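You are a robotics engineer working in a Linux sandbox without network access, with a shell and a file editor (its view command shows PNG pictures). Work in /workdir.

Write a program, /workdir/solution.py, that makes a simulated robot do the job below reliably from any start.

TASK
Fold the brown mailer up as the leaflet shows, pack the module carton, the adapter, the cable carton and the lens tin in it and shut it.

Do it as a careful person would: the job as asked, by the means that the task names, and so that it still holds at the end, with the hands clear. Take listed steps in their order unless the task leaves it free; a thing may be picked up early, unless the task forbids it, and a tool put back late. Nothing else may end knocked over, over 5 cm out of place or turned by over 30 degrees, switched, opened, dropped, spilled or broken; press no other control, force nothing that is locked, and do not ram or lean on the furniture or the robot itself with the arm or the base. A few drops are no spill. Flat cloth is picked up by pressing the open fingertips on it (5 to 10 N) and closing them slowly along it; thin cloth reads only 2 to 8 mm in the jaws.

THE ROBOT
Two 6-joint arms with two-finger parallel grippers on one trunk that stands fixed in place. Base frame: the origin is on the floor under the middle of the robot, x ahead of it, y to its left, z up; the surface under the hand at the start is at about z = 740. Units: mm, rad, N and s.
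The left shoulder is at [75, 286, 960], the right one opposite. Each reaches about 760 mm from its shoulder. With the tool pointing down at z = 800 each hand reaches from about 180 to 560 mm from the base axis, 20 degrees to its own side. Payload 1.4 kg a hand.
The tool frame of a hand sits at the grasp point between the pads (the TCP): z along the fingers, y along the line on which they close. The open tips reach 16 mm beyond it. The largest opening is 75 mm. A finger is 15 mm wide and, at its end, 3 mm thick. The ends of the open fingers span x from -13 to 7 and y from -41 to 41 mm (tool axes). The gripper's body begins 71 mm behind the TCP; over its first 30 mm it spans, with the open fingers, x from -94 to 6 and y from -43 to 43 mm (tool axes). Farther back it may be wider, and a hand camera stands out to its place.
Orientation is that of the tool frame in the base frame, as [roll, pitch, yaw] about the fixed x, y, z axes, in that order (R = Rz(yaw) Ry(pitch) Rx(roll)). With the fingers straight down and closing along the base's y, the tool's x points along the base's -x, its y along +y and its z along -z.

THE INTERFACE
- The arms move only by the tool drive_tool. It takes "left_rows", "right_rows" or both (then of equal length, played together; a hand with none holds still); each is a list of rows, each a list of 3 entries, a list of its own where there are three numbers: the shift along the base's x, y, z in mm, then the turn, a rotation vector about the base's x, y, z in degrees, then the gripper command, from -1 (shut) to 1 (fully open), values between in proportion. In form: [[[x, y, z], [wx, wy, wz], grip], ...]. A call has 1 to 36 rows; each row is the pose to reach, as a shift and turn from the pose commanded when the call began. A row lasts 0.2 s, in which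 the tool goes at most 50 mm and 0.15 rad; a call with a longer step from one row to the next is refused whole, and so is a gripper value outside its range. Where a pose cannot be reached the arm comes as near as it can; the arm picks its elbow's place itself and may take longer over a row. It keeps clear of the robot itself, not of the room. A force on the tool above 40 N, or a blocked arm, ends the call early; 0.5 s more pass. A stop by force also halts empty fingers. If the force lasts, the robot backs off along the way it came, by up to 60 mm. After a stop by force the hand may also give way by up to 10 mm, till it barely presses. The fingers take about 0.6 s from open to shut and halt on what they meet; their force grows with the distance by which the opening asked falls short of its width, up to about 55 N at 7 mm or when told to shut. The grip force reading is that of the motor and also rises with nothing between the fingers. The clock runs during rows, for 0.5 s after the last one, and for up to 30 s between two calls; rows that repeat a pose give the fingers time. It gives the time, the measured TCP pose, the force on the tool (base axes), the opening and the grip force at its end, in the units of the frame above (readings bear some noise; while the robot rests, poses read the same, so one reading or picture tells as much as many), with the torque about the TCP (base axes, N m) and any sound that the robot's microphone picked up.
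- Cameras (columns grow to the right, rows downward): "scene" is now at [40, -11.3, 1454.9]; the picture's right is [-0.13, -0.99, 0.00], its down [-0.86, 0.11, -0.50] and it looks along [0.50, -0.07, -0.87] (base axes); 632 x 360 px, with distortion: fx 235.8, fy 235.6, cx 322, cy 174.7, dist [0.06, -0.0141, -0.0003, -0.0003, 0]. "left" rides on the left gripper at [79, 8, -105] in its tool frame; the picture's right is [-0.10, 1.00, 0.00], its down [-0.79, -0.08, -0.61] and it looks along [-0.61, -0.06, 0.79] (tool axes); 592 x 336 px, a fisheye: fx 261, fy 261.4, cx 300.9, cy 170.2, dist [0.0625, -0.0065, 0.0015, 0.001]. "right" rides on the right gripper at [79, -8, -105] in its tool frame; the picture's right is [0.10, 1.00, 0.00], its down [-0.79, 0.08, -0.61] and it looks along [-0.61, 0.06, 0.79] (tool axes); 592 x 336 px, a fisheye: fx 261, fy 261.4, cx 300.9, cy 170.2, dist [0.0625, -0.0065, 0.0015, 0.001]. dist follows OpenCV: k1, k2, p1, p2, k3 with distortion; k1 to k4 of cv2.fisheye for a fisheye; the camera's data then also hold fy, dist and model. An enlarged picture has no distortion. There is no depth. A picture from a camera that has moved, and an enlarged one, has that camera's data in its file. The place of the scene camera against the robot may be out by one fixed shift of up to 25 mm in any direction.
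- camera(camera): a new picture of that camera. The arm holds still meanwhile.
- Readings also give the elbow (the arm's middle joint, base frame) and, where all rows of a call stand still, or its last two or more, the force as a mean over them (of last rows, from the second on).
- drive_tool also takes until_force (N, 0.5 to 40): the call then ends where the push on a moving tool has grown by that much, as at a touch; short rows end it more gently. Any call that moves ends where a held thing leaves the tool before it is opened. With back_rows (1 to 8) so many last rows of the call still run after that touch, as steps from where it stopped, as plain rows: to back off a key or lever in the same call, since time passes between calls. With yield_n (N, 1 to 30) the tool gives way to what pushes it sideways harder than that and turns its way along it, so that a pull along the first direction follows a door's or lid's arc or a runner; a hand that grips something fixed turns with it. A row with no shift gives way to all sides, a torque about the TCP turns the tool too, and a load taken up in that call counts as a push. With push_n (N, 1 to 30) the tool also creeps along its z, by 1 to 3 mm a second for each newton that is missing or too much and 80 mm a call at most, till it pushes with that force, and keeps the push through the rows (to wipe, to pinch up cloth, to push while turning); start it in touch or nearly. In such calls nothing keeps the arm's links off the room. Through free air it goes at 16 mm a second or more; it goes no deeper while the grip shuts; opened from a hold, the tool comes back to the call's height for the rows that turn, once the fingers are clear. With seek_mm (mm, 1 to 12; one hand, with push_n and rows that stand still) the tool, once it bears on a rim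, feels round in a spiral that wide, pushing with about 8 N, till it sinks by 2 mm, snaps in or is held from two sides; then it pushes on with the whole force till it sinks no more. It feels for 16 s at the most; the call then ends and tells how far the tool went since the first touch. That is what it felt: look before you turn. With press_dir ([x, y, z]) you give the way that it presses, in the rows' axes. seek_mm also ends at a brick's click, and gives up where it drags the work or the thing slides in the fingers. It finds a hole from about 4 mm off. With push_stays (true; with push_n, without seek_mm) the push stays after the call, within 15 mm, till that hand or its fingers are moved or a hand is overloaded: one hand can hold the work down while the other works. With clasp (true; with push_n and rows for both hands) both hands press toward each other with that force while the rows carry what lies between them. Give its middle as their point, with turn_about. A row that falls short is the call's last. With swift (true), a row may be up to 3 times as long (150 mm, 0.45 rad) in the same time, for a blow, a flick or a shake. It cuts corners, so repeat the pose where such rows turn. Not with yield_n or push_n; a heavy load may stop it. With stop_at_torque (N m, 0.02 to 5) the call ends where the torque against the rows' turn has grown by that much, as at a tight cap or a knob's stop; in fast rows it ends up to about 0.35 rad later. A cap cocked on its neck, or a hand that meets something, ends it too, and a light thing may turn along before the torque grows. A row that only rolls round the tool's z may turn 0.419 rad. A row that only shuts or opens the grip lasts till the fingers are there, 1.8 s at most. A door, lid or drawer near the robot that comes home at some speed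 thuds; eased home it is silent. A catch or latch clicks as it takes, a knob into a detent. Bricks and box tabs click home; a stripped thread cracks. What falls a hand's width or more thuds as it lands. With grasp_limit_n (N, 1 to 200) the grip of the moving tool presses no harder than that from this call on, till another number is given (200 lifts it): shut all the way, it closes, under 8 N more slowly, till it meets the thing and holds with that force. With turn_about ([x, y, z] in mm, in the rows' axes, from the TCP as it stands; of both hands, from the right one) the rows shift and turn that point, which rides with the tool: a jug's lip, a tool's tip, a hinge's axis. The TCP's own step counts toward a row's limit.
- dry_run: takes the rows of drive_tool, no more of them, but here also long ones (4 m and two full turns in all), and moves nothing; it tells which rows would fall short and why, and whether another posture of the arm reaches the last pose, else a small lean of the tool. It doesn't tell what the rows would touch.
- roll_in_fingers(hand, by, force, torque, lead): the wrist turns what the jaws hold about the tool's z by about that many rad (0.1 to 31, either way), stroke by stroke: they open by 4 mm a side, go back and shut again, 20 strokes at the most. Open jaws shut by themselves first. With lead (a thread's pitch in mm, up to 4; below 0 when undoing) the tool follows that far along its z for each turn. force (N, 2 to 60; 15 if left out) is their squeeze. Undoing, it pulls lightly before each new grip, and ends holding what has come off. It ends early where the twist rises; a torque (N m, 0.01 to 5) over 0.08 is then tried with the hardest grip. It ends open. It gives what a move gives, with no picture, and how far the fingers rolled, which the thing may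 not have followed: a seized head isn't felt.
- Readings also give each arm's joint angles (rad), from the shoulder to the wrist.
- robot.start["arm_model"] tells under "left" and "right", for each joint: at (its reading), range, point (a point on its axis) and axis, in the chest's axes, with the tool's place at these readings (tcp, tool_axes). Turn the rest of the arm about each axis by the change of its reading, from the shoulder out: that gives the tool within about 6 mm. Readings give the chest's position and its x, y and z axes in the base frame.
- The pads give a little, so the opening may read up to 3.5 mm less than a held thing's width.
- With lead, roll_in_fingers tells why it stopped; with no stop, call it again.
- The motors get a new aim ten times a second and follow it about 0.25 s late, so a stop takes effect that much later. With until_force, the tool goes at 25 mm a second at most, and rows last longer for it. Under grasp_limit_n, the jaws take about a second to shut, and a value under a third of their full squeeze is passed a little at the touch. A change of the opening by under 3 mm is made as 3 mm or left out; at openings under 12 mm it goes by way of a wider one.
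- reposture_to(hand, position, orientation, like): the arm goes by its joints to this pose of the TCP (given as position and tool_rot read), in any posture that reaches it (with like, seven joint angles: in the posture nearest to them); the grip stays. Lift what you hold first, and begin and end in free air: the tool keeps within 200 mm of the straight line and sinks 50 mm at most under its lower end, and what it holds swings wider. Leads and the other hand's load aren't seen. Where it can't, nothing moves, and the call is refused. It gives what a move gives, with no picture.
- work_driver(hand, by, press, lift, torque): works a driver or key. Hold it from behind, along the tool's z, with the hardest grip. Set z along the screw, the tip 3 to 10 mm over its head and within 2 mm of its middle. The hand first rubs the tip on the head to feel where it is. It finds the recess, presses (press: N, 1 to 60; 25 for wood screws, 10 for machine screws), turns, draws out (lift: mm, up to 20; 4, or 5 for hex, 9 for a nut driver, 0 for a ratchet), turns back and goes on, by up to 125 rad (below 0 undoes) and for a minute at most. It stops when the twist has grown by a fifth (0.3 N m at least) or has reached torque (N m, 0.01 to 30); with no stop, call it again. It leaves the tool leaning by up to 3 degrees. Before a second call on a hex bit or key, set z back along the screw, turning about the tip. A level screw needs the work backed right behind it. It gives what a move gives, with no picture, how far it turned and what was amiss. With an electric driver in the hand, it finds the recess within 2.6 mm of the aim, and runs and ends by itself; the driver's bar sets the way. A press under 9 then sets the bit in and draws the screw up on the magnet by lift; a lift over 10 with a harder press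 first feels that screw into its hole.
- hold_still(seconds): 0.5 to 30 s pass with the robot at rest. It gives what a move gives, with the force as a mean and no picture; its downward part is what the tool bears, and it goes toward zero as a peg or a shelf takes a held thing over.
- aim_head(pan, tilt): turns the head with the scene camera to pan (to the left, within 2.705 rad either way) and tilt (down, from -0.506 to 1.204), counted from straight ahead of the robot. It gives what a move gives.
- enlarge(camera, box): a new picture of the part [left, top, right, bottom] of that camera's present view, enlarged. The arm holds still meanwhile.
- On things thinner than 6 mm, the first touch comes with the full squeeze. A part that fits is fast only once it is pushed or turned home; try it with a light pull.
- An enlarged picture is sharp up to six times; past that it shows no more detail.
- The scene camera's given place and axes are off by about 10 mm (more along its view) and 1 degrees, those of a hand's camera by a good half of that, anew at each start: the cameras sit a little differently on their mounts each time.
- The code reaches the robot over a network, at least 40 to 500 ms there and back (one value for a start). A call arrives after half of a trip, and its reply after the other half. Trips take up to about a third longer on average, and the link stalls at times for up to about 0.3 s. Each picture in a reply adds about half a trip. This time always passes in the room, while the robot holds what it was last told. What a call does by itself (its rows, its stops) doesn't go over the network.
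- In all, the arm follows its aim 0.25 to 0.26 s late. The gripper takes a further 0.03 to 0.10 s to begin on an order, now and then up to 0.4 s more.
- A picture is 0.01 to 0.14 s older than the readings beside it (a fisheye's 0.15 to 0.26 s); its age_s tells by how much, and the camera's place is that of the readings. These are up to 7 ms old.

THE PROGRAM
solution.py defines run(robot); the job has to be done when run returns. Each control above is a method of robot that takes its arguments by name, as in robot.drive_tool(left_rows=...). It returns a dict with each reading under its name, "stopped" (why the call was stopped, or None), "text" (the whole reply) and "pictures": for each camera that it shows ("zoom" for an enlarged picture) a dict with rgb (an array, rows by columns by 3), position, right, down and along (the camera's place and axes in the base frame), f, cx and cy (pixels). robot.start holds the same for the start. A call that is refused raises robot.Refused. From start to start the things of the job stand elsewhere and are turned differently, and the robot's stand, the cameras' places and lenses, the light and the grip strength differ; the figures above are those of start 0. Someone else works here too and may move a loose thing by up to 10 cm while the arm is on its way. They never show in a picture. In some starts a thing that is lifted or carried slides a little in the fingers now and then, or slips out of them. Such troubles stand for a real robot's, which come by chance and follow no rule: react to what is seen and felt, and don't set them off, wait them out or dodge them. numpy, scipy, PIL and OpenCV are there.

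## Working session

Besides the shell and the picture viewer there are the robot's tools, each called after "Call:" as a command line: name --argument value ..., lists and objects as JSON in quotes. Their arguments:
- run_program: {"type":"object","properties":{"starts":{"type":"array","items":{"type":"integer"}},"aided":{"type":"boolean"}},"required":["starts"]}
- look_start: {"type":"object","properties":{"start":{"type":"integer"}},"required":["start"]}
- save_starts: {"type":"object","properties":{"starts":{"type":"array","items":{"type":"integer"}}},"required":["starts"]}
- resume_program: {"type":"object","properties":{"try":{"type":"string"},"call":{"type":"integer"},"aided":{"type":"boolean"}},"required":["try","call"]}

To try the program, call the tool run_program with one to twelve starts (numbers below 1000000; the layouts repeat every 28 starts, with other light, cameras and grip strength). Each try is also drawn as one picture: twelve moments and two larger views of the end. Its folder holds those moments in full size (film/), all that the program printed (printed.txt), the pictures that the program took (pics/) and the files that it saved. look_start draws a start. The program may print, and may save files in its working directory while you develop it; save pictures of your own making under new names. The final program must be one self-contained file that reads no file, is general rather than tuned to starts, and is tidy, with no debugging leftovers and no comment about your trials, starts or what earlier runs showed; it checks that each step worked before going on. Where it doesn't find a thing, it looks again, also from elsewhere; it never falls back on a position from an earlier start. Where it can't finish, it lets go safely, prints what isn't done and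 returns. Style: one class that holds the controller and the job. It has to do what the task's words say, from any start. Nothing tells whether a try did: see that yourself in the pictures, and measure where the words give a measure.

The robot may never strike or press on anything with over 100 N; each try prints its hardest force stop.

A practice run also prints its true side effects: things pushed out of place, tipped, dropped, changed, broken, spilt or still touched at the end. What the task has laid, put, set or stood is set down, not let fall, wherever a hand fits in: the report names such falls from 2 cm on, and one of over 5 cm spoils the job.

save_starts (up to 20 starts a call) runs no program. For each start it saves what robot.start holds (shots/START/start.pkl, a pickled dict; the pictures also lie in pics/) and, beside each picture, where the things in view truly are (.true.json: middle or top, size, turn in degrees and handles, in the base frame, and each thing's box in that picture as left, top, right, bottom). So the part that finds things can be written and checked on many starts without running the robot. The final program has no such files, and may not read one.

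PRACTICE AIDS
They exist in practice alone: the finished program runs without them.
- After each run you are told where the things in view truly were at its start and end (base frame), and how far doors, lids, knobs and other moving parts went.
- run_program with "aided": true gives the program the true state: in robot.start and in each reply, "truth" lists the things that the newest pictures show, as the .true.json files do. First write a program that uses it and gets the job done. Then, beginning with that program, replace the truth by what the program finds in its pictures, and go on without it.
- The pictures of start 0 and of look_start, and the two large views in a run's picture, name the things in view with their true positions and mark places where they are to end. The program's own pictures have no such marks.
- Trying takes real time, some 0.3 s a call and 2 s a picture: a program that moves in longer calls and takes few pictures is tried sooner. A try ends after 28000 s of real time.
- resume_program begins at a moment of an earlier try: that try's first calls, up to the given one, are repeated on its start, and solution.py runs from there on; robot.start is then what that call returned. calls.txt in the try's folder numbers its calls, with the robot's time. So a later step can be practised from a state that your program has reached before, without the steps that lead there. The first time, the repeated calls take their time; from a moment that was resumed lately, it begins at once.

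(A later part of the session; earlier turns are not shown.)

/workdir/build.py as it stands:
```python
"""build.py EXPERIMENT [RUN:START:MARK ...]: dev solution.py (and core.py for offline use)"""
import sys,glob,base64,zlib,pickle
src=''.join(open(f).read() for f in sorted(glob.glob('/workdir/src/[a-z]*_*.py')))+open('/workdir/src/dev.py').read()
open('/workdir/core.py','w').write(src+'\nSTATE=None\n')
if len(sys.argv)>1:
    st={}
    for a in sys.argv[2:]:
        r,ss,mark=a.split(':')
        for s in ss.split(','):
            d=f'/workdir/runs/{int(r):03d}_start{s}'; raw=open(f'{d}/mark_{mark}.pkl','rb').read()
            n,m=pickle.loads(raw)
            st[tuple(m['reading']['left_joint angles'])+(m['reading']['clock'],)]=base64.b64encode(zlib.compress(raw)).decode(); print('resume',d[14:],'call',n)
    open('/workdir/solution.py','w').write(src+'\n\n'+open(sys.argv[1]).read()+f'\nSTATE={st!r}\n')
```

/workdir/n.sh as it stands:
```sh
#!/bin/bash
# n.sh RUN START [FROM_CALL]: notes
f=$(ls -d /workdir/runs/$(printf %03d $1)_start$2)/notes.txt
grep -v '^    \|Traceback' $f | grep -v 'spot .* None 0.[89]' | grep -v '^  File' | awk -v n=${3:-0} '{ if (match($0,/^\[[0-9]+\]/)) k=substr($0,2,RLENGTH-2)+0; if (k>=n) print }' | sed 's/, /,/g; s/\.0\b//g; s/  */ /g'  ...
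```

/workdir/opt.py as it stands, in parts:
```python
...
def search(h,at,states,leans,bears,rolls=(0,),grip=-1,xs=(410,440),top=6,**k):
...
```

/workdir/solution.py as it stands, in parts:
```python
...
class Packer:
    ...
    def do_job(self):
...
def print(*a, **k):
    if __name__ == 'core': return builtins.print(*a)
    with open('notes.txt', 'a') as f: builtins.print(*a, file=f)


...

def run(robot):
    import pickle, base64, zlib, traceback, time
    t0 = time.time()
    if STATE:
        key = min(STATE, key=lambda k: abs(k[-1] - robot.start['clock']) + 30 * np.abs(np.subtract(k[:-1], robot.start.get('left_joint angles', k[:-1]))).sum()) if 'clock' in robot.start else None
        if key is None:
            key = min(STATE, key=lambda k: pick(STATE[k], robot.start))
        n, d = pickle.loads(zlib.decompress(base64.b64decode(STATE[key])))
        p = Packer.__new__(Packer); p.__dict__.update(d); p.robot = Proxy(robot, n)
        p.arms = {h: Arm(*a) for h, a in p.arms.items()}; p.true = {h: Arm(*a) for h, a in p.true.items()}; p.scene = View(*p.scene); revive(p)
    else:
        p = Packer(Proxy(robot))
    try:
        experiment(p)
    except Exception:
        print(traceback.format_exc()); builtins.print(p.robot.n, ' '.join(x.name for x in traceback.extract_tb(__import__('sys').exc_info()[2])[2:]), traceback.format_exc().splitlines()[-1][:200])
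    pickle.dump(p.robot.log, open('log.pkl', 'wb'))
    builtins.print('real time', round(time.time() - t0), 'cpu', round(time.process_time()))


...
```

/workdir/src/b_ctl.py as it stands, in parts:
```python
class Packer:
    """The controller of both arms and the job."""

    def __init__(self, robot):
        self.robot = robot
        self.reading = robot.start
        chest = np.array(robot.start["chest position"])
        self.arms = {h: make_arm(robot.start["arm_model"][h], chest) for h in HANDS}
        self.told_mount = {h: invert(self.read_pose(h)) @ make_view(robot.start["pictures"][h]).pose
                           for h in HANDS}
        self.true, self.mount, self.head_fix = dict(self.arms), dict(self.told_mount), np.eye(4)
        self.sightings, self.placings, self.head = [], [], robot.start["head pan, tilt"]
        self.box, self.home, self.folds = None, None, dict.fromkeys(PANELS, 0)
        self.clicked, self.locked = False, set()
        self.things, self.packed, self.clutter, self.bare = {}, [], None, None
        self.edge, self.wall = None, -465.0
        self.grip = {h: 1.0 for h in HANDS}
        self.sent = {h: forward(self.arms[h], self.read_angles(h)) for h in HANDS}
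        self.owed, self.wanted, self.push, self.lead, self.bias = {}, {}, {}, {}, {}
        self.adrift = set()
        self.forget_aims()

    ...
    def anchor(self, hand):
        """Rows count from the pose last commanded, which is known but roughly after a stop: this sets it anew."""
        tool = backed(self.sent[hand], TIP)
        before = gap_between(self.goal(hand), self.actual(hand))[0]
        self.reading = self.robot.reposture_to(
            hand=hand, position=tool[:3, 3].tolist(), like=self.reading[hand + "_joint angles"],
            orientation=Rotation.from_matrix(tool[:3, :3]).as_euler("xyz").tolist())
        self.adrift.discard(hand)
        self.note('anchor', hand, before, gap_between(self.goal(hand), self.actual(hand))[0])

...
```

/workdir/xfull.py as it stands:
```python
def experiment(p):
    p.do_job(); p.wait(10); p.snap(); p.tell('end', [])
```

```bash
cd /workdir; ./n.sh 89 40 | grep -v holds | cut -c1-130; cat src/aa_card.py; sed -n '/def search_blank/,/def find_blank/p' src/b_ctl.py
```

```text
[447] inspect 871 [411.1,-0.31] -87.42 L=4/2
[448] packed? adapter [-24.44,-19.72,1.5] 91.42
[456] inspect 869 [411.04,-0.33] -87.42 L=4/2
[457] packed? lens tin [34.42,-18.03,1.5] 87.42

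# ---------------------------------------------------------------- the mailer in any state of folding

def both_sides(half):
    return half + [(-u, v) for u, v in half[::-1]]


def make_panels():
    """Each panel on the flat blank, after the one that it hangs on."""
    ear = [(95, 59.3), (142.8, 59.3), (146.3, 63), (146.3, 96.4), (121.6, 110.4), (95, 112.3)]
    wing = [(87.3, 117.3), (102.8, 122.2), (120.2, 138.6), (135.6, 163.4), (135.6, 200.6), (87.3, 217.8)]
    table = {"floor": (None, (0, 0), (0, 1), both_sides([(98.2, -56.5), (98.2, 56.5)])),
             "front wall": ("floor", (0, -56.5), (0, -1), both_sides([(95, -113.8), (95, -56.5)])),
             "back wall": ("floor", (0, 56.5), (0, 1), both_sides([(95, 56.5), (95, 114.7)])),
             "lid": ("back wall", (0, 114.7), (0, 1), both_sides([(87.3, 114.7), (87.3, 224.2)])),
             "tuck": ("lid", (0, 224.2), (0, 1), both_sides([(82.3, 224.2), (82.3, 254), (76, 270), (61, 276.2)]))}
    for hand, s in SIDE.items():
        for name, parent, hinge, corners in [
                ("front ear", "front wall", 95, np.multiply(ear, (1, -1))),
                ("back ear", "back wall", 95, ear),
                ("wing", "lid", 87.3, wing),
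                ("outer wall", "floor", 98.2, [(98.2, -58), (156.2, -58), (156.2, 58), (98.2, 58)]),
                ("wall top", f"{hand} outer wall", 156.2, [(156.2, -53.7), (163.1, -53.7), (163.1, 53.7), (156.2, 53.7)]),
                ("inner wall", f"{hand} wall top", 163.1, [(163.1, -53.6), (218, -50.8), (218, 50.8), (163.1, 53.6)])]:
            table[f"{hand} {name}"] = (parent, (s * hinge, 0), (s, 0), np.multiply(corners, (s, 1)))
    panels = {}
    for name, (parent, hinge, out, corners) in table.items():
        corners = np.array(corners, float)
        corners = corners[cv2.convexHull(corners.astype(np.float32), returnPoints=False).ravel()]
        points, along, _ = outline_marks(corners, 4.0)
        normals = unit(np.roll(corners, -1, 0) - corners) @ [[0, -1], [1, 0]]
        crease = Crease(np.r_[hinge, 0.0], np.r_[out, 0.0], UP)
        inset = np.outer(np.abs((points - crease.origin) @ crease.out) < 0.1, crease.out)
        panels[name] = Panel(parent, crease, np.c_[corners, 0 * corners[:, 0]],
                             np.c_[normals, -(normals * corners).sum(1)],
                             np.vstack([points + (UP + inset) * CARD / 2, points - UP * CARD / 2]),
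                             np.vstack([along, along]))
    return panels


PANELS = make_panels()
TRAY = {name: 0 if name in ("floor", "lid", "tuck") or "wing" in name else 90 for name in PANELS}
LIKELY_FOLDS = {f"{hand} outer wall": [{f"{hand} wall top": top, f"{hand} inner wall": inner}
                                       for top, inner in [(0, 0), (30, 5), (60, 5), (65, 30), (70, 55), (90, 90)]]
                for hand in HANDS}
LIKELY_FOLDS["lid"] = [{"tuck": fold} for fold in (0, 20, 45, 70, 90)]


def panel_poses(box, folds):
    poses = {None: box}
    for name, panel in PANELS.items():
        origin, out, up = panel.crease
        rotation = turn(np.radians(folds.get(name, 0)) * np.cross(out, up))
        poses[name] = poses[panel.parent] @ pose(rotation, origin - rotation @ origin)
    return poses


def on_lid(lid, tuck, distance, outside=0.0):
    """A point on the tuck flap that far from the lid's edge, the way along it and the way it folds."""
    hinge = Crease(np.array([0, 57.5, 58.2]), (0, 0, 1), (0, -1, 0))
    along, normal = swung(hinge, lid + tuck)
    return hinge.origin + 109.5 * swung(hinge, lid)[0] + distance * along - outside * normal, along, normal


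def hanging_on(names):
    """These panels and all that fold along with them."""
    names = list(names)
    for name, panel in PANELS.items():
        if panel.parent in names and name not in names:
            names.append(name)
    return names


def seen_rims(view, poses, names):
    """Pixels on the rims of these panels that no card hides, with the rims' normals there
    and the length of rim that each stands for."""
    points = np.vstack([carry(poses[name], PANELS[name].rim) for name in names])
    along = np.vstack([PANELS[name].along @ poses[name][:3, :3].T for name in names])
    for name, panel in PANELS.items():
        back = invert(poses[name])
        local, eye = carry(back, points), carry(back, view.pose[:3, 3])
        face = np.sign(eye[2]) * (CARD / 2 - 0.2)
        share = (face - local[:, 2]) / (eye[2] - local[:, 2] + 1e-9)
        crossing = local[:, :2] + share[:, None] * (eye - local)[:, :2]
        clear = (share < 0) | ((crossing @ panel.sides[:, :2].T + panel.sides[:, 2]).max(1) > -0.3)
        points, along = points[clear], along[clear]
    pixels = project(view, points)
    tangent = project(view, points + along) - pixels
    return pixels, unit(tangent[:, ::-1] * (1, -1)), np.linalg.norm(tangent, axis=1)


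def silhouette(view, poses, names=PANELS):
    covered = np.zeros(view.rgb.shape[:2], np.uint8)
    for name in names:
        cv2.fillConvexPoly(covered, np.int32(project(view, carry(poses[name], PANELS[name].corners)) * 16), 1, 8, 4)
    return covered


def silhouette_sum(view, poses, layer):
    covered = silhouette(view, poses)
    return cv2.mean(layer, covered)[0] * cv2.countNonZero(covered)


def lid_from_aside(view, box, folds):
    """The folds of the lid and its tuck flap, by the mailer's silhouette in a view from the side."""
    paints = paint_map(view.rgb)
    brown = cv2.morphologyEx(np.float32(paints == paint("card")), cv2.MORPH_OPEN, np.ones((5, 5)))
    layer = np.float32(brown + 0.3 * (paints == DARK) - 0.4)
    return max(({"lid": lid, "tuck": tuck} for lid in range(90, 14, -3) for tuck in (100, 50)),
               key=lambda trial: silhouette_sum(view, panel_poses(box, {**folds, **trial}), layer))


def make_judge(view, blur):
    """A function that tells how well the picture bears out a pose and state of the mailer."""
    r, g, _ = np.moveaxis(view.rgb.astype(np.float32) + 20, -1, 0)
    layers = cv2.GaussianBlur(np.dstack([np.log(r + g), 2 * np.log(r / g)]), (0, 0), blur)
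    slopes = np.dstack([cv2.Scharr(layers, -1, 1, 0), cv2.Scharr(layers, -1, 0, 1)]) * (blur + 0.5) / 1.6
    kind = card_map(view.rgb)
    height, width = np.array(kind.shape) // 2

    def judge(box, folds, ignored=()):
        poses = panel_poses(box, folds)
        pixels, normal, length = seen_rims(view, poses, [name for name in PANELS if name not in ignored])
        if not len(pixels):
            return 0.0
        slope = sample(slopes, pixels[None])[0]
        strength = np.linalg.norm(slope[:, :2] * normal[:, :1] + slope[:, 2:] * normal[:, 1:], axis=1)
        column, row = np.clip(np.round(pixels / 2), 0, (width - 1, height - 1)).astype(int).T
        crowd = np.bincount(row * width + column, length, height * width).reshape(height, width)
        crowd = sample(cv2.GaussianBlur(crowd.astype(np.float32), (0, 0), 1.2), pixels[None] / 2)[0] * 6
        score = (length / np.maximum(crowd, 1) * (strength / (1 + strength) - 0.3)).sum()
        if ignored:
            return score
        return score + 0.01 * silhouette_sum(view, poses, kind)

    return judge


def match_shadow(view, box, folds, turns, reach):
    """The mailer's rough pose near the given one, by matching its shape with the brown in the picture."""
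    step, half, eye = 4.0, 75, view.pose[:3, 3]
    corner = box[:2, 3] - reach - half * step
    brown = np.maximum(card_map(top_view(view, corner, [2 * (reach + half * step)] * 2, step, TABLE)), 0)
    best = (0, box)
    for yaw in turns:
        turned, shape = box @ pose(rot_z(yaw)), np.zeros((2 * half + 1,) * 2, np.float32)
        poses = panel_poses(turned, folds)
        for name, panel in PANELS.items():
            rays = carry(poses[name], panel.corners) - eye
            cast = eye + rays * (TABLE - eye[2]) / rays[:, 2:] - box[:3, 3]
            cv2.fillConvexPoly(shape, np.int32(np.round(cast[:, 1::-1] / step)) + half, 1)
        score = cv2.matchTemplate(brown, 2 * shape - cv2.dilate(shape, np.ones((11, 11))), cv2.TM_CCORR) / shape.sum()
        if score.max() > best[0]:
            cell = np.array(np.unravel_index(score.argmax(), score.shape))
            best = (score.max(), pose(turned[:3, :3], (*((cell + half) * step + corner), box[2, 3])))
    return best


def climb(score, start, steps):
    """Steps along one axis at a time, with ever shorter steps, to where the score is highest."""
    place, best = np.array(start, float), score(start)
    for step in (np.diag(steps), np.diag(steps) / 3):
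        for _ in range(12):
            value, index = max((score(place + move), i) for i, move in enumerate([*step, *-step]))
            if value <= best:
                break
            place, best = place + [*step, *-step][index], value
    return place


def fit_mailer(view, box, folds, loose):
    """Score, pose and folds of the mailer; the folds of the loose panels are sought in their ranges."""
    folds = dict(folds)
    for blur in (3.0, 1.5):
        judge = make_judge(view, blur)
        box = box @ slide(*climb(lambda x: judge(box @ slide(*x), folds, hanging_on(loose)),
                                 np.zeros(3), np.array([1, 1, 0.5]) * blur))
    for _ in range(2):
        for name, (low, high) in loose.items():
            trials = [{name: fold} for fold in np.arange(low, high + 1, 2.5)]
            trials += [{**trial, **further} for trial in trials[::2] for further in LIKELY_FOLDS.get(name, [])
                       if set(further) <= set(loose)]
            folds.update(max(trials, key=lambda trial: judge(box, {**folds, **trial})))
    judge = make_judge(view, 0.8)

    def state(x):
        return box @ slide(*x[:3]), {**folds, **dict(zip(loose, x[3:]))}

    best = state(climb(lambda x: judge(*state(x)), [0, 0, 0, *(folds[name] for name in loose)],
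                       [0.8, 0.8, 0.4] + [1.5] * len(loose)))
    return judge(*best), *best
    def search_blank(self):
        """The flat blank's rough pose, by matching its shape anywhere on the table."""
        step, corner, half = 4.0, (-100, -800), 75
        kind = card_map(top_view(self.look(), corner, (1300, 1600), step, TABLE))
        best = (0, None)
        for yaw in range(0, 360, 3):
            corners = carry(pose(rot_z(yaw)), np.c_[OUTLINE, 0 * OUTLINE[:, 0]])
            shape = np.zeros((2 * half + 1,) * 2, np.float32)
            cv2.fillPoly(shape, [np.int32(np.round(corners[:, 1::-1] / step)) + half], 1)
            area = shape.sum()
            shape = 2 * shape - cv2.dilate(shape, np.ones((11, 11)))
            score = cv2.matchTemplate(np.maximum(kind, 0), shape, cv2.TM_CCORR) / area
            cell = np.array(np.unravel_index(score.argmax(), score.shape))
            if score.max() > best[0]:
                at = (cell + half) * step + corner
                best = (score.max(), pose(rot_z(yaw), (*at, TABLE + CARD / 2)))
        return best[1] if best[0] > 0.55 else None

    def inspect(self, loose):
        """Measures where the mailer stands and how far the loose panels are folded."""
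        _, rough = match_shadow(self.look(), self.box, self.folds, range(-40, 41, 5), 130)
        change = invert(self.box) @ rough
        moved = np.linalg.norm(change[:2, 3]) > 9 or abs(heading(change)) > 6
        starts, corners = [self.box, rough][:1 + moved], []
        for box in starts:
            poses = panel_poses(box, self.folds)
            corners += [carry(poses[name], panel.corners) for name, panel in PANELS.items()]
        view = self.zoom(np.vstack([np.vstack(corners) + (margin, margin, 0) for margin in (-35, 35)]))
        score, self.box, self.folds = max((fit_mailer(view, box, self.folds, loose) for box in starts),
                                          key=lambda fit: fit[0])
        self.note('inspect', round(score), 'moved' * int(moved), self.box[:2, 3], heading(self.box), ' '.join(f"{short(n)}={self.folds[n]:.0f}/{self.robot.known.get(short(n), -99):.0f}" for n in loose))

    def around_blank(self, margin=25):
        rim = OUTLINE + margin * unit(OUTLINE - (0, 60))
        return carry(self.box, np.c_[rim, 0 * rim[:, 0]])

    def find_blank(self):
```

```bash
cd /workdir; cat > final.py <<'P'
"""final.py: the clean solution.py, without the development lines"""
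import glob,re,ast,sys
src=''.join(open(f).read() for f in sorted(glob.glob('/workdir/src/[a-z]*_*.py')))
out=[l for l in src.split('\n') if not re.search(r'self\.(note|tell|mark)\(',l) and not l.rstrip().endswith('# dev')]
src='\n'.join(out).rstrip('\n')+'\n\n\ndef run(robot):\n    Packer(robot).do_job()\n'
src=re.sub(r'\n+class Packer','\n\n\nclass Packer',src)
tree=ast.parse(src)
names=[n.id for n in ast.walk(tree) if isinstance(n,ast.Name) and isinstance(n.ctx,ast.Load)]+[n.attr for n in ast.walk(tree) if isinstance(n,ast.Attribute) and isinstance(n.ctx,ast.Load)]
for n in ast.walk(tree):
    if isinstance(n,ast.FunctionDef):
        if n.name not in names and n.name not in('run','__init__'): print('unused def',n.name)
        loads={x.id for x in ast.walk(n) if isinstance(x,ast.Name) and isinstance(x.ctx,ast.Load)}
        for x in ast.walk(n):
            if isinstance(x,ast.Name) and isinstance(x.ctx,ast.Store) and x.id not in loads and x.id!='_': print('unused var',n.name,x.id)
        for a in n.args.args:
            if a.arg not in loads and a.arg!='self': print('unused arg',n.name,a.arg)
    if isinstance(n,(ast.Import,ast.ImportFrom)):
        for a in n.names:
            if (a.asname or a.name) not in names: print('unused import',a.name)
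    if isinstance(n,ast.Attribute) and isinstance(n.ctx,ast.Store) and n.attr not in names: print('unused attr',n.attr)
for n in tree.body:
    if isinstance(n,ast.Assign):
        for x in ast.walk(n.targets[0]):
            if isinstance(x,ast.Name) and x.id not in names: print('unused const',x.id)
print('lines',src.count('\n'),'over 120:',sum(len(l)>120 for l in src.split('\n')),'truth' in src,'known.get' in src)
open(sys.argv[1] if len(sys.argv)>1 else '/workdir/solution.py','w').write(src)
P
sed -i 's/^        before = gap_between(self.goal(hand), self.actual(hand))\[0\]$/&  # dev/' src/b_ctl.py
python3 final.py tmp/final_solution.py; python3 build.py xfull.py
```

```text
unused var inspect score
lines 2231 over 120: 22 False False
```

Call:
run_program --starts '[100,101,102,103,104,105,106,107,108,109,110,123]' --aided true

```text
start 100: the program ran to its end; ended at 1014 s after 490 calls; force stops 0; side effects: none; picture: runs/090_start100/film.png
truly, at the start (base frame, mm): brown mailer middle [460.0, -132.0, 741.0], turned -102.0 degrees; module carton middle [512.0, 175.0, 752.0], turned -67.0 degrees; brown mailer inside top [464.0, -133.0, 743.0], turned -102.0 degrees; adapter middle [437.0, 285.0, 749.0], turned 98.0 degrees; cable carton middle [425.0, -464.0, 748.0], turned -133.0 degrees; lens tin middle [522.0, -396.0, 750.0], turned 156.0 degrees; power lead middle [405.0, 502.0, 742.0]; power lead middle [405.0, 407.0, 742.0]; power plug middle [519.0, 478.0, 746.0], turned -90.0 degrees; power plug middle [519.0, 432.0, 746.0], turned -90.0 degrees; brown mailer right front ear middle [353.0, -232.0, 741.0], turned to -0.0 degrees (shut 90.0, open 0.0); power plug middle [519.0, 527.0, 746.0], turned -90.0 degrees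; power plug middle [519.0, 383.0, 746.0], turned -90.0 degrees; brown mailer right wall top middle [428.0, -289.0, 741.0], turned to 0.0 degrees (shut 90.0, open 0.0); brown mailer right inner wall middle [421.0, -320.0, 741.0], turned to 0.0 degrees (shut 90.0, open 0.0); brown mailer right outer wall middle [434.0, -257.0, 741.0], turned to -0.0 degrees (shut 90.0, open 0.0)
truly, at the end (base frame, mm): adapter middle [351.0, 11.0, 752.0], turned 179.0 degrees; cable carton middle [396.0, -51.0, 751.0], turned 0.0 degrees; lens tin middle [357.0, -56.0, 753.0], turned 161.0 degrees; power lead middle [405.0, 407.0, 742.0]; power lead middle [405.0, 502.0, 742.0]; power plug middle [519.0, 383.0, 746.0], turned -90.0 degrees; power plug middle [519.0, 432.0, 746.0], turned -90.0 degrees; brown mailer right wall top middle [372.0, -114.0, 800.0], turned to 84.0 degrees (shut 90.0, open 0.0); power plug middle [519.0, 478.0, 746.0], turned -90.0 degrees; brown mailer right outer wall middle [372.0, -117.0, 771.0], turned to 89.5 degrees (shut 90.0, open 0.0); brown mailer right inner wall middle [372.0, -110.0, 772.0], turned to 95.3 degrees (shut 90.0, open 0.0); power plug middle [519.0, 527.0, 746.0], turned -90.0 degrees; brown mailer right lid wing middle [372.0, -102.0, 776.0], turned to 99.4 degrees (shut 90.0, open 0.0); brown mailer left wall top middle [370.0, 77.0, 800.0], turned to 89.2 degrees (shut 90.0, open 0.0); brown mailer left outer wall middle [370.0, 80.0, 771.0], turned to 89.6 degrees (shut 90.0, open 0.0); power plug middle [519.0, 575.0, 746.0], turned -90.0 degrees
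truly, parts that move: brown mailer right front ear turns from 90 (shut) to 0 (open) degrees: -0 at the start, -14.6 to 148.3 on the way, 89.5 at the end; brown mailer right wall top turns from 90 (shut) to 0 (open) degrees: 0 at the start, 0 to 99.8 on the way, 84 at the end; brown mailer right inner wall turns from 90 (shut) to 0 (open) degrees: 0 at the start, 0 to 109.4 on the way, 95.3 at the end; brown mailer right outer wall turns from 90 (shut) to 0 (open) degrees: -0 at the start, -0 to 90.4 on the way, 89.5 at the end; brown mailer right back ear turns from 90 (shut) to 0 (open) degrees: 0 at the start, -29.4 to 157 on the way, 89.5 at the end; brown mailer left front ear turns from 90 (shut) to 0 (open) degrees: -0 at the start, -14.6 to 147.8 on the way, 89.5 at the end; brown mailer left inner wall turns from 90 (shut) to 0 (open) degrees: 0 at the start, -1.3 to 110 on the way, 91.2 at the end; brown mailer left wall top turns from 90 (shut) to 0 (open) degrees: 0 at the start, 0 to 112.6 on the way, 89.2 at the end
real time 831 cpu 67

start 101: the program ran to its end; ended at 1025 s after 501 calls; force stops 0; side effects: none; picture: runs/090_start101/film.png
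truly, at the start (base frame, mm): brown mailer middle [451.0, -11.0, 741.0], turned -107.0 degrees; module carton middle [643.0, 140.0, 752.0], turned -127.0 degrees; brown mailer inside top [454.0, -12.0, 743.0], turned -107.0 degrees; adapter middle [482.0, 271.0, 749.0], turned 36.0 degrees; cable carton middle [568.0, -377.0, 748.0], turned -177.0 degrees; lens tin middle [453.0, -361.0, 750.0], turned 60.0 degrees; brown mailer left front ear middle [405.0, 128.0, 741.0], turned to -0.0 degrees (shut 90.0, open 0.0); brown mailer front wall middle [369.0, 14.0, 741.0], turned to 0.0 degrees (shut 90.0, open 0.0); brown mailer left outer wall middle [488.0, 111.0, 741.0], turned to -0.0 degrees (shut 90.0, open 0.0); brown mailer left wall top middle [497.0, 142.0, 741.0], turned to 0.0 degrees (shut 90.0, open 0.0); brown mailer left inner wall middle [507.0, 172.0, 741.0], turned to 0.0 degrees (shut 90.0, open 0.0); brown mailer right front ear middle [335.0, -101.0, 741.0], turned to -0.0 degrees (shut 90.0, open 0.0); brown mailer left back ear middle [566.0, 79.0, 741.0], turned to 0.0 degrees (shut 90.0, open 0.0); brown mailer back wall middle [533.0, -36.0, 741.0], turned to -0.0 degrees (shut 90.0, open 0.0); brown mailer right outer wall middle [414.0, -133.0, 741.0], turned to -0.0 degrees (shut 90.0, open 0.0); power lead middle [405.0, 407.0, 742.0]
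truly, at the end (base frame, mm): adapter middle [353.0, 31.0, 752.0], turned -178.0 degrees; cable carton middle [403.0, -35.0, 751.0], turned 3.0 degrees; lens tin middle [364.0, -36.0, 753.0], turned 82.0 degrees; power lead middle [405.0, 407.0, 742.0]; power lead middle [405.0, 502.0, 742.0]; power plug middle [519.0, 432.0, 746.0], turned -90.0 degrees; power plug middle [519.0, 383.0, 746.0], turned -90.0 degrees; power plug middle [519.0, 478.0, 746.0], turned -90.0 degrees; brown mailer right wall top middle [381.0, -92.0, 800.0], turned to 82.7 degrees (shut 90.0, open 0.0); brown mailer left wall top middle [370.0, 98.0, 799.0], turned to 92.4 degrees (shut 90.0, open 0.0); power plug middle [519.0, 527.0, 746.0], turned -90.0 degrees; brown mailer right outer wall middle [382.0, -96.0, 771.0], turned to 89.6 degrees (shut 90.0, open 0.0); brown mailer right inner wall middle [381.0, -89.0, 772.0], turned to 96.6 degrees (shut 90.0, open 0.0); brown mailer left outer wall middle [370.0, 101.0, 771.0], turned to 89.6 degrees (shut 90.0, open 0.0); brown mailer right lid wing middle [381.0, -81.0, 776.0], turned to 99.3 degrees (shut 90.0, open 0.0); brown mailer left inner wall middle [370.0, 94.0, 771.0], turned to 88.0 degrees (shut 90.0, open 0.0)
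truly, parts that move: brown mailer left front ear turns from 90 (shut) to 0 (open) degrees: -0 at the start, -17.5 to 147.2 on the way, 89.5 at the end; brown mailer front wall turns from 90 (shut) to 0 (open) degrees: 0 at the start, -0.1 to 142.6 on the way, 89.4 at the end; brown mailer left outer wall turns from 90 (shut) to 0 (open) degrees: -0 at the start, -0 to 90.5 on the way, 89.6 at the end; brown mailer left wall top turns from 90 (shut) to 0 (open) degrees: 0 at the start, 0 to 120.9 on the way, 92.4 at the end; brown mailer left inner wall turns from 90 (shut) to 0 (open) degrees: 0 at the start, -0.9 to 107.4 on the way, 88 at the end; brown mailer right front ear turns from 90 (shut) to 0 (open) degrees: -0 at the start, -17.5 to 148.6 on the way, 89.5 at the end; brown mailer left back ear turns from 90 (shut) to 0 (open) degrees: 0 at the start, -28.5 to 154.8 on the way, 89.5 at the end; brown mailer back wall turns from 90 (shut) to 0 (open) degrees: -0 at the start, -0 to 148.4 on the way, 90.9 at the end
real time 833 cpu 72

start 102: the program ran to its end; ended at 1020 s after 465 calls; force stops 0; side effects: none; picture: runs/090_start102/film.png
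truly, at the start (base frame, mm): brown mailer middle [481.0, 3.0, 741.0], turned -91.0 degrees; module carton middle [364.0, 195.0, 752.0], turned -56.0 degrees; brown mailer inside top [485.0, 3.0, 743.0], turned -91.0 degrees; adapter middle [375.0, 317.0, 749.0], turned 77.0 degrees; cable carton middle [552.0, -321.0, 748.0], turned 179.0 degrees; lens tin middle [412.0, -327.0, 750.0], turned -11.0 degrees; brown mailer left front ear middle [399.0, 125.0, 741.0], turned to -0.0 degrees (shut 90.0, open 0.0); brown mailer left wall top middle [484.0, 163.0, 741.0], turned to 0.0 degrees (shut 90.0, open 0.0); brown mailer left inner wall middle [485.0, 195.0, 741.0], turned to 0.0 degrees (shut 90.0, open 0.0); brown mailer left outer wall middle [484.0, 131.0, 741.0], turned to -0.0 degrees (shut 90.0, open 0.0); brown mailer front wall middle [395.0, 5.0, 741.0], turned to 0.0 degrees (shut 90.0, open 0.0); brown mailer right front ear middle [394.0, -115.0, 741.0], turned to -0.0 degrees (shut 90.0, open 0.0); brown mailer left back ear middle [568.0, 121.0, 741.0], turned to 0.0 degrees (shut 90.0, open 0.0); brown mailer right wall top middle [477.0, -157.0, 741.0], turned to 0.0 degrees (shut 90.0, open 0.0); brown mailer right inner wall middle [476.0, -188.0, 741.0], turned to 0.0 degrees (shut 90.0, open 0.0); brown mailer right outer wall middle [478.0, -124.0, 741.0], turned to -0.0 degrees (shut 90.0, open 0.0)
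truly, at the end (base frame, mm): adapter middle [353.0, 20.0, 752.0], turned 3.0 degrees; power lead middle [405.0, 457.0, 742.0]; power lead middle [405.0, 552.0, 742.0]; power plug middle [519.0, 434.0, 746.0], turned -90.0 degrees; power plug middle [519.0, 482.0, 746.0], turned -90.0 degrees; brown mailer right wall top middle [380.0, -104.0, 800.0], turned to 82.9 degrees (shut 90.0, open 0.0); power plug middle [519.0, 529.0, 746.0], turned -90.0 degrees; brown mailer right outer wall middle [381.0, -108.0, 771.0], turned to 89.6 degrees (shut 90.0, open 0.0); brown mailer left wall top middle [370.0, 86.0, 799.0], turned to 92.5 degrees (shut 90.0, open 0.0); brown mailer right inner wall middle [380.0, -101.0, 772.0], turned to 96.3 degrees (shut 90.0, open 0.0); brown mailer right lid wing middle [380.0, -93.0, 776.0], turned to 99.5 degrees (shut 90.0, open 0.0); brown mailer left outer wall middle [370.0, 89.0, 771.0], turned to 89.6 degrees (shut 90.0, open 0.0); power plug middle [519.0, 577.0, 746.0], turned -90.0 degrees; brown mailer left inner wall middle [370.0, 83.0, 771.0], turned to 87.9 degrees (shut 90.0, open 0.0); brown mailer left lid wing middle [371.0, 74.0, 776.0], turned to 99.4 degrees (shut 90.0, open 0.0); power plug middle [519.0, 625.0, 746.0], turned -90.0 degrees
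truly, parts that move: brown mailer left front ear turns from 90 (shut) to 0 (open) degrees: -0 at the start, -14.8 to 146.8 on the way, 89.5 at the end; brown mailer left wall top turns from 90 (shut) to 0 (open) degrees: 0 at the start, 0 to 122.5 on the way, 92.5 at the end; brown mailer left inner wall turns from 90 (shut) to 0 (open) degrees: 0 at the start, -1.1 to 109 on the way, 87.9 at the end; brown mailer left outer wall turns from 90 (shut) to 0 (open) degrees: -0 at the start, -0 to 90.5 on the way, 89.6 at the end; brown mailer front wall turns from 90 (shut) to 0 (open) degrees: 0 at the start, 0 to 141.9 on the way, 89.5 at the end; brown mailer right front ear turns from 90 (shut) to 0 (open) degrees: -0 at the start, -14.8 to 146.6 on the way, 89.5 at the end; brown mailer left back ear turns from 90 (shut) to 0 (open) degrees: 0 at the start, -18.8 to 155.8 on the way, 89.5 at the end; brown mailer right wall top turns from 90 (shut) to 0 (open) degrees: 0 at the start, -0.8 to 99.9 on the way, 82.9 at the end
real time 798 cpu 64

start 103: the program ran to its end; ended at 1070 s after 517 calls; force stops 0; side effects: none; picture: runs/090_start103/film.png
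truly, at the start (base frame, mm): brown mailer middle [462.0, -112.0, 741.0], turned -107.0 degrees; module carton middle [519.0, 193.0, 752.0], turned 135.0 degrees; brown mailer inside top [466.0, -113.0, 743.0], turned -107.0 degrees; adapter middle [374.0, 109.0, 749.0], turned -107.0 degrees; cable carton middle [600.0, -405.0, 748.0], turned 180.0 degrees; lens tin middle [423.0, -390.0, 750.0], turned -129.0 degrees; brown mailer right front ear middle [347.0, -202.0, 741.0], turned to -0.0 degrees (shut 90.0, open 0.0); brown mailer right wall top middle [416.0, -265.0, 741.0], turned to 0.0 degrees (shut 90.0, open 0.0); brown mailer right outer wall middle [425.0, -234.0, 741.0], turned to -0.0 degrees (shut 90.0, open 0.0); brown mailer right inner wall middle [406.0, -295.0, 741.0], turned to 0.0 degrees (shut 90.0, open 0.0); power lead middle [455.0, 452.0, 742.0]; brown mailer front wall middle [380.0, -87.0, 741.0], turned to 0.0 degrees (shut 90.0, open 0.0); power lead middle [455.0, 357.0, 742.0]; brown mailer right back ear middle [508.0, -251.0, 741.0], turned to 0.0 degrees (shut 90.0, open 0.0); brown mailer back wall middle [544.0, -136.0, 741.0], turned to -0.0 degrees (shut 90.0, open 0.0); power plug middle [569.0, 428.0, 746.0], turned -90.0 degrees
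truly, at the end (base frame, mm): brown mailer middle [426.0, -6.0, 741.0], turned -90.0 degrees; adapter middle [406.0, 24.0, 752.0], turned 0.0 degrees; cable carton middle [452.0, -41.0, 751.0], turned -178.0 degrees; power lead middle [455.0, 357.0, 742.0]; power lead middle [455.0, 452.0, 742.0]; brown mailer right wall top middle [427.0, -101.0, 800.0], turned to 81.8 degrees (shut 90.0, open 0.0); power plug middle [569.0, 382.0, 746.0], turned -90.0 degrees; power plug middle [569.0, 428.0, 746.0], turned -90.0 degrees; brown mailer left wall top middle [426.0, 90.0, 799.0], turned to 91.1 degrees (shut 90.0, open 0.0); power plug middle [569.0, 333.0, 746.0], turned -90.0 degrees; power plug middle [569.0, 477.0, 746.0], turned -90.0 degrees; brown mailer right outer wall middle [427.0, -104.0, 771.0], turned to 89.6 degrees (shut 90.0, open 0.0); brown mailer left outer wall middle [426.0, 93.0, 771.0], turned to 89.6 degrees (shut 90.0, open 0.0); brown mailer right inner wall middle [427.0, -97.0, 772.0], turned to 97.4 degrees (shut 90.0, open 0.0); brown mailer right lid wing middle [427.0, -89.0, 776.0], turned to 99.4 degrees (shut 90.0, open 0.0); brown mailer left inner wall middle [426.0, 86.0, 771.0], turned to 89.3 degrees (shut 90.0, open 0.0)
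truly, parts that move: brown mailer right front ear turns from 90 (shut) to 0 (open) degrees: -0 at the start, -15.2 to 148.5 on the way, 89.5 at the end; brown mailer right wall top turns from 90 (shut) to 0 (open) degrees: 0 at the start, 0 to 112 on the way, 81.8 at the end; brown mailer right outer wall turns from 90 (shut) to 0 (open) degrees: -0 at the start, -0 to 90.4 on the way, 89.6 at the end; brown mailer right inner wall turns from 90 (shut) to 0 (open) degrees: 0 at the start, 0 to 109.6 on the way, 97.4 at the end; brown mailer front wall turns from 90 (shut) to 0 (open) degrees: 0 at the start, -0.1 to 142.1 on the way, 89.5 at the end; brown mailer right back ear turns from 90 (shut) to 0 (open) degrees: 0 at the start, -9.2 to 157.4 on the way, 89.5 at the end; brown mailer back wall turns from 90 (shut) to 0 (open) degrees: -0 at the start, -0 to 146.5 on the way, 90.9 at the end; brown mailer left front ear turns from 90 (shut) to 0 (open) degrees: -0 at the start, -15.2 to 148.1 on the way, 89.5 at the end
real time 848 cpu 74

start 104: the program ran to its end; ended at 1110 s after 547 calls; force stops 0; side effects: none; picture: runs/090_start104/film.png
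truly, at the start (base frame, mm): brown mailer middle [370.0, -34.0, 741.0], turned -82.0 degrees; module carton middle [398.0, 260.0, 752.0], turned -173.0 degrees; brown mailer inside top [374.0, -34.0, 743.0], turned -82.0 degrees; adapter middle [593.0, 224.0, 749.0], turned 175.0 degrees; cable carton middle [380.0, -377.0, 748.0], turned 88.0 degrees; lens tin middle [603.0, -204.0, 750.0], turned 48.0 degrees; brown mailer left wall top middle [348.0, 124.0, 741.0], turned to 0.0 degrees (shut 90.0, open 0.0); brown mailer left outer wall middle [352.0, 92.0, 741.0], turned to -0.0 degrees (shut 90.0, open 0.0); brown mailer left inner wall middle [343.0, 155.0, 741.0], turned to 0.0 degrees (shut 90.0, open 0.0); brown mailer left front ear middle [270.0, 72.0, 741.0], turned to -0.0 degrees (shut 90.0, open 0.0); brown mailer right front ear middle [304.0, -165.0, 741.0], turned to -0.0 degrees (shut 90.0, open 0.0); brown mailer left back ear middle [437.0, 96.0, 741.0], turned to 0.0 degrees (shut 90.0, open 0.0); brown mailer right outer wall middle [388.0, -160.0, 741.0], turned to -0.0 degrees (shut 90.0, open 0.0); brown mailer right wall top middle [393.0, -193.0, 741.0], turned to 0.0 degrees (shut 90.0, open 0.0); brown mailer right inner wall middle [397.0, -224.0, 741.0], turned to 0.0 degrees (shut 90.0, open 0.0); brown mailer front wall middle [286.0, -46.0, 741.0], turned to 0.0 degrees (shut 90.0, open 0.0)
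truly, at the end (base frame, mm): brown mailer middle [394.0, -16.0, 741.0], turned -88.0 degrees; module carton middle [418.0, 18.0, 755.0], turned -178.0 degrees; adapter middle [377.0, 15.0, 752.0], turned -179.0 degrees; power lead middle [355.0, 457.0, 742.0]; power lead middle [355.0, 552.0, 742.0]; power plug middle [469.0, 433.0, 746.0], turned -90.0 degrees; power plug middle [469.0, 482.0, 746.0], turned -90.0 degrees; power plug middle [469.0, 528.0, 746.0], turned -90.0 degrees; power plug middle [469.0, 577.0, 746.0], turned -90.0 degrees; brown mailer right wall top middle [397.0, -111.0, 800.0], turned to 83.5 degrees (shut 90.0, open 0.0); brown mailer right outer wall middle [397.0, -114.0, 771.0], turned to 89.6 degrees (shut 90.0, open 0.0); brown mailer right inner wall middle [397.0, -107.0, 772.0], turned to 95.7 degrees (shut 90.0, open 0.0); power plug middle [469.0, 625.0, 746.0], turned -90.0 degrees; brown mailer right lid wing middle [397.0, -99.0, 776.0], turned to 99.4 degrees (shut 90.0, open 0.0); brown mailer left wall top middle [392.0, 79.0, 799.0], turned to 94.0 degrees (shut 90.0, open 0.0); brown mailer left outer wall middle [392.0, 83.0, 771.0], turned to 89.6 degrees (shut 90.0, open 0.0)
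truly, parts that move: brown mailer left wall top turns from 90 (shut) to 0 (open) degrees: 0 at the start, 0 to 114.5 on the way, 94 at the end; brown mailer left outer wall turns from 90 (shut) to 0 (open) degrees: -0 at the start, -0 to 90.5 on the way, 89.6 at the end; brown mailer left inner wall turns from 90 (shut) to 0 (open) degrees: 0 at the start, -1.9 to 108.2 on the way, 86.4 at the end; brown mailer left front ear turns from 90 (shut) to 0 (open) degrees: -0 at the start, -14.5 to 145.7 on the way, 89.5 at the end; brown mailer right front ear turns from 90 (shut) to 0 (open) degrees: -0 at the start, -14.5 to 146.7 on the way, 89.5 at the end; brown mailer left back ear turns from 90 (shut) to 0 (open) degrees: 0 at the start, -20.1 to 155.8 on the way, 89.5 at the end; brown mailer right outer wall turns from 90 (shut) to 0 (open) degrees: -0 at the start, -0 to 90.4 on the way, 89.6 at the end; brown mailer right wall top turns from 90 (shut) to 0 (open) degrees: 0 at the start, 0 to 112.8 on the way, 83.5 at the end
real time 904 cpu 73

start 105: the program ran to its end; ended at 1064 s after 547 calls; force stops 0; side effects: none; picture: runs/090_start105/film.png
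truly, at the start (base frame, mm): brown mailer middle [389.0, -119.0, 741.0], turned -108.0 degrees; module carton middle [498.0, 149.0, 752.0], turned -65.0 degrees; brown mailer inside top [393.0, -120.0, 743.0], turned -108.0 degrees; adapter middle [727.0, 163.0, 749.0], turned 147.0 degrees; cable carton middle [517.0, -385.0, 748.0], turned -88.0 degrees; lens tin middle [450.0, -445.0, 750.0], turned -79.0 degrees; power lead middle [405.0, 357.0, 742.0]; power lead middle [405.0, 452.0, 742.0]; brown mailer right front ear middle [273.0, -208.0, 741.0], turned to -0.0 degrees (shut 90.0, open 0.0); brown mailer right outer wall middle [351.0, -240.0, 741.0], turned to -0.0 degrees (shut 90.0, open 0.0); brown mailer front wall middle [308.0, -93.0, 741.0], turned to 0.0 degrees (shut 90.0, open 0.0); brown mailer right wall top middle [341.0, -271.0, 741.0], turned to 0.0 degrees (shut 90.0, open 0.0); brown mailer right inner wall middle [331.0, -301.0, 741.0], turned to 0.0 degrees (shut 90.0, open 0.0); power plug middle [519.0, 382.0, 746.0], turned -90.0 degrees; power plug middle [519.0, 428.0, 746.0], turned -90.0 degrees; power plug middle [519.0, 333.0, 746.0], turned -90.0 degrees
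truly, at the end (base frame, mm): adapter middle [406.0, 30.0, 752.0], turned 180.0 degrees; power lead middle [405.0, 357.0, 742.0]; power lead middle [405.0, 452.0, 742.0]; power plug middle [519.0, 382.0, 746.0], turned -90.0 degrees; power plug middle [519.0, 428.0, 746.0], turned -90.0 degrees; power plug middle [519.0, 333.0, 746.0], turned -90.0 degrees; power plug middle [519.0, 477.0, 746.0], turned -90.0 degrees; power plug middle [519.0, 525.0, 746.0], turned -90.0 degrees; brown mailer right wall top middle [426.0, -94.0, 800.0], turned to 83.3 degrees (shut 90.0, open 0.0); brown mailer left wall top middle [427.0, 96.0, 800.0], turned to 88.7 degrees (shut 90.0, open 0.0); brown mailer right outer wall middle [426.0, -98.0, 771.0], turned to 89.6 degrees (shut 90.0, open 0.0); brown mailer right inner wall middle [426.0, -90.0, 772.0], turned to 96.0 degrees (shut 90.0, open 0.0); brown mailer left outer wall middle [427.0, 100.0, 771.0], turned to 89.5 degrees (shut 90.0, open 0.0); brown mailer right lid wing middle [427.0, -83.0, 776.0], turned to 99.0 degrees (shut 90.0, open 0.0); brown mailer left inner wall middle [427.0, 93.0, 771.0], turned to 91.0 degrees (shut 90.0, open 0.0); brown mailer left lid wing middle [428.0, 85.0, 776.0], turned to 98.9 degrees (shut 90.0, open 0.0)
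truly, parts that move: brown mailer right front ear turns from 90 (shut) to 0 (open) degrees: -0 at the start, -17.4 to 148.6 on the way, 89.5 at the end; brown mailer right outer wall turns from 90 (shut) to 0 (open) degrees: -0 at the start, -0 to 90.4 on the way, 89.6 at the end; brown mailer front wall turns from 90 (shut) to 0 (open) degrees: 0 at the start, 0 to 142.6 on the way, 89.5 at the end; brown mailer right wall top turns from 90 (shut) to 0 (open) degrees: 0 at the start, 0 to 113.3 on the way, 83.3 at the end; brown mailer right inner wall turns from 90 (shut) to 0 (open) degrees: 0 at the start, -1.7 to 108.9 on the way, 96 at the end; brown mailer right back ear turns from 90 (shut) to 0 (open) degrees: 0 at the start, -7.7 to 155.4 on the way, 89.5 at the end; brown mailer right lid wing turns from 90 (shut) to 0 (open) degrees: 0 at the start, -1.2 to 172 on the way, 99 at the end; brown mailer left front ear turns from 90 (shut) to 0 (open) degrees: -0 at the start, -17.4 to 148 on the way, 89.5 at the end
real time 882 cpu 77

start 106: the program ran to its end; ended at 62 s after 47 calls; force stops 0; side effects: none; picture: runs/090_start106/film.png
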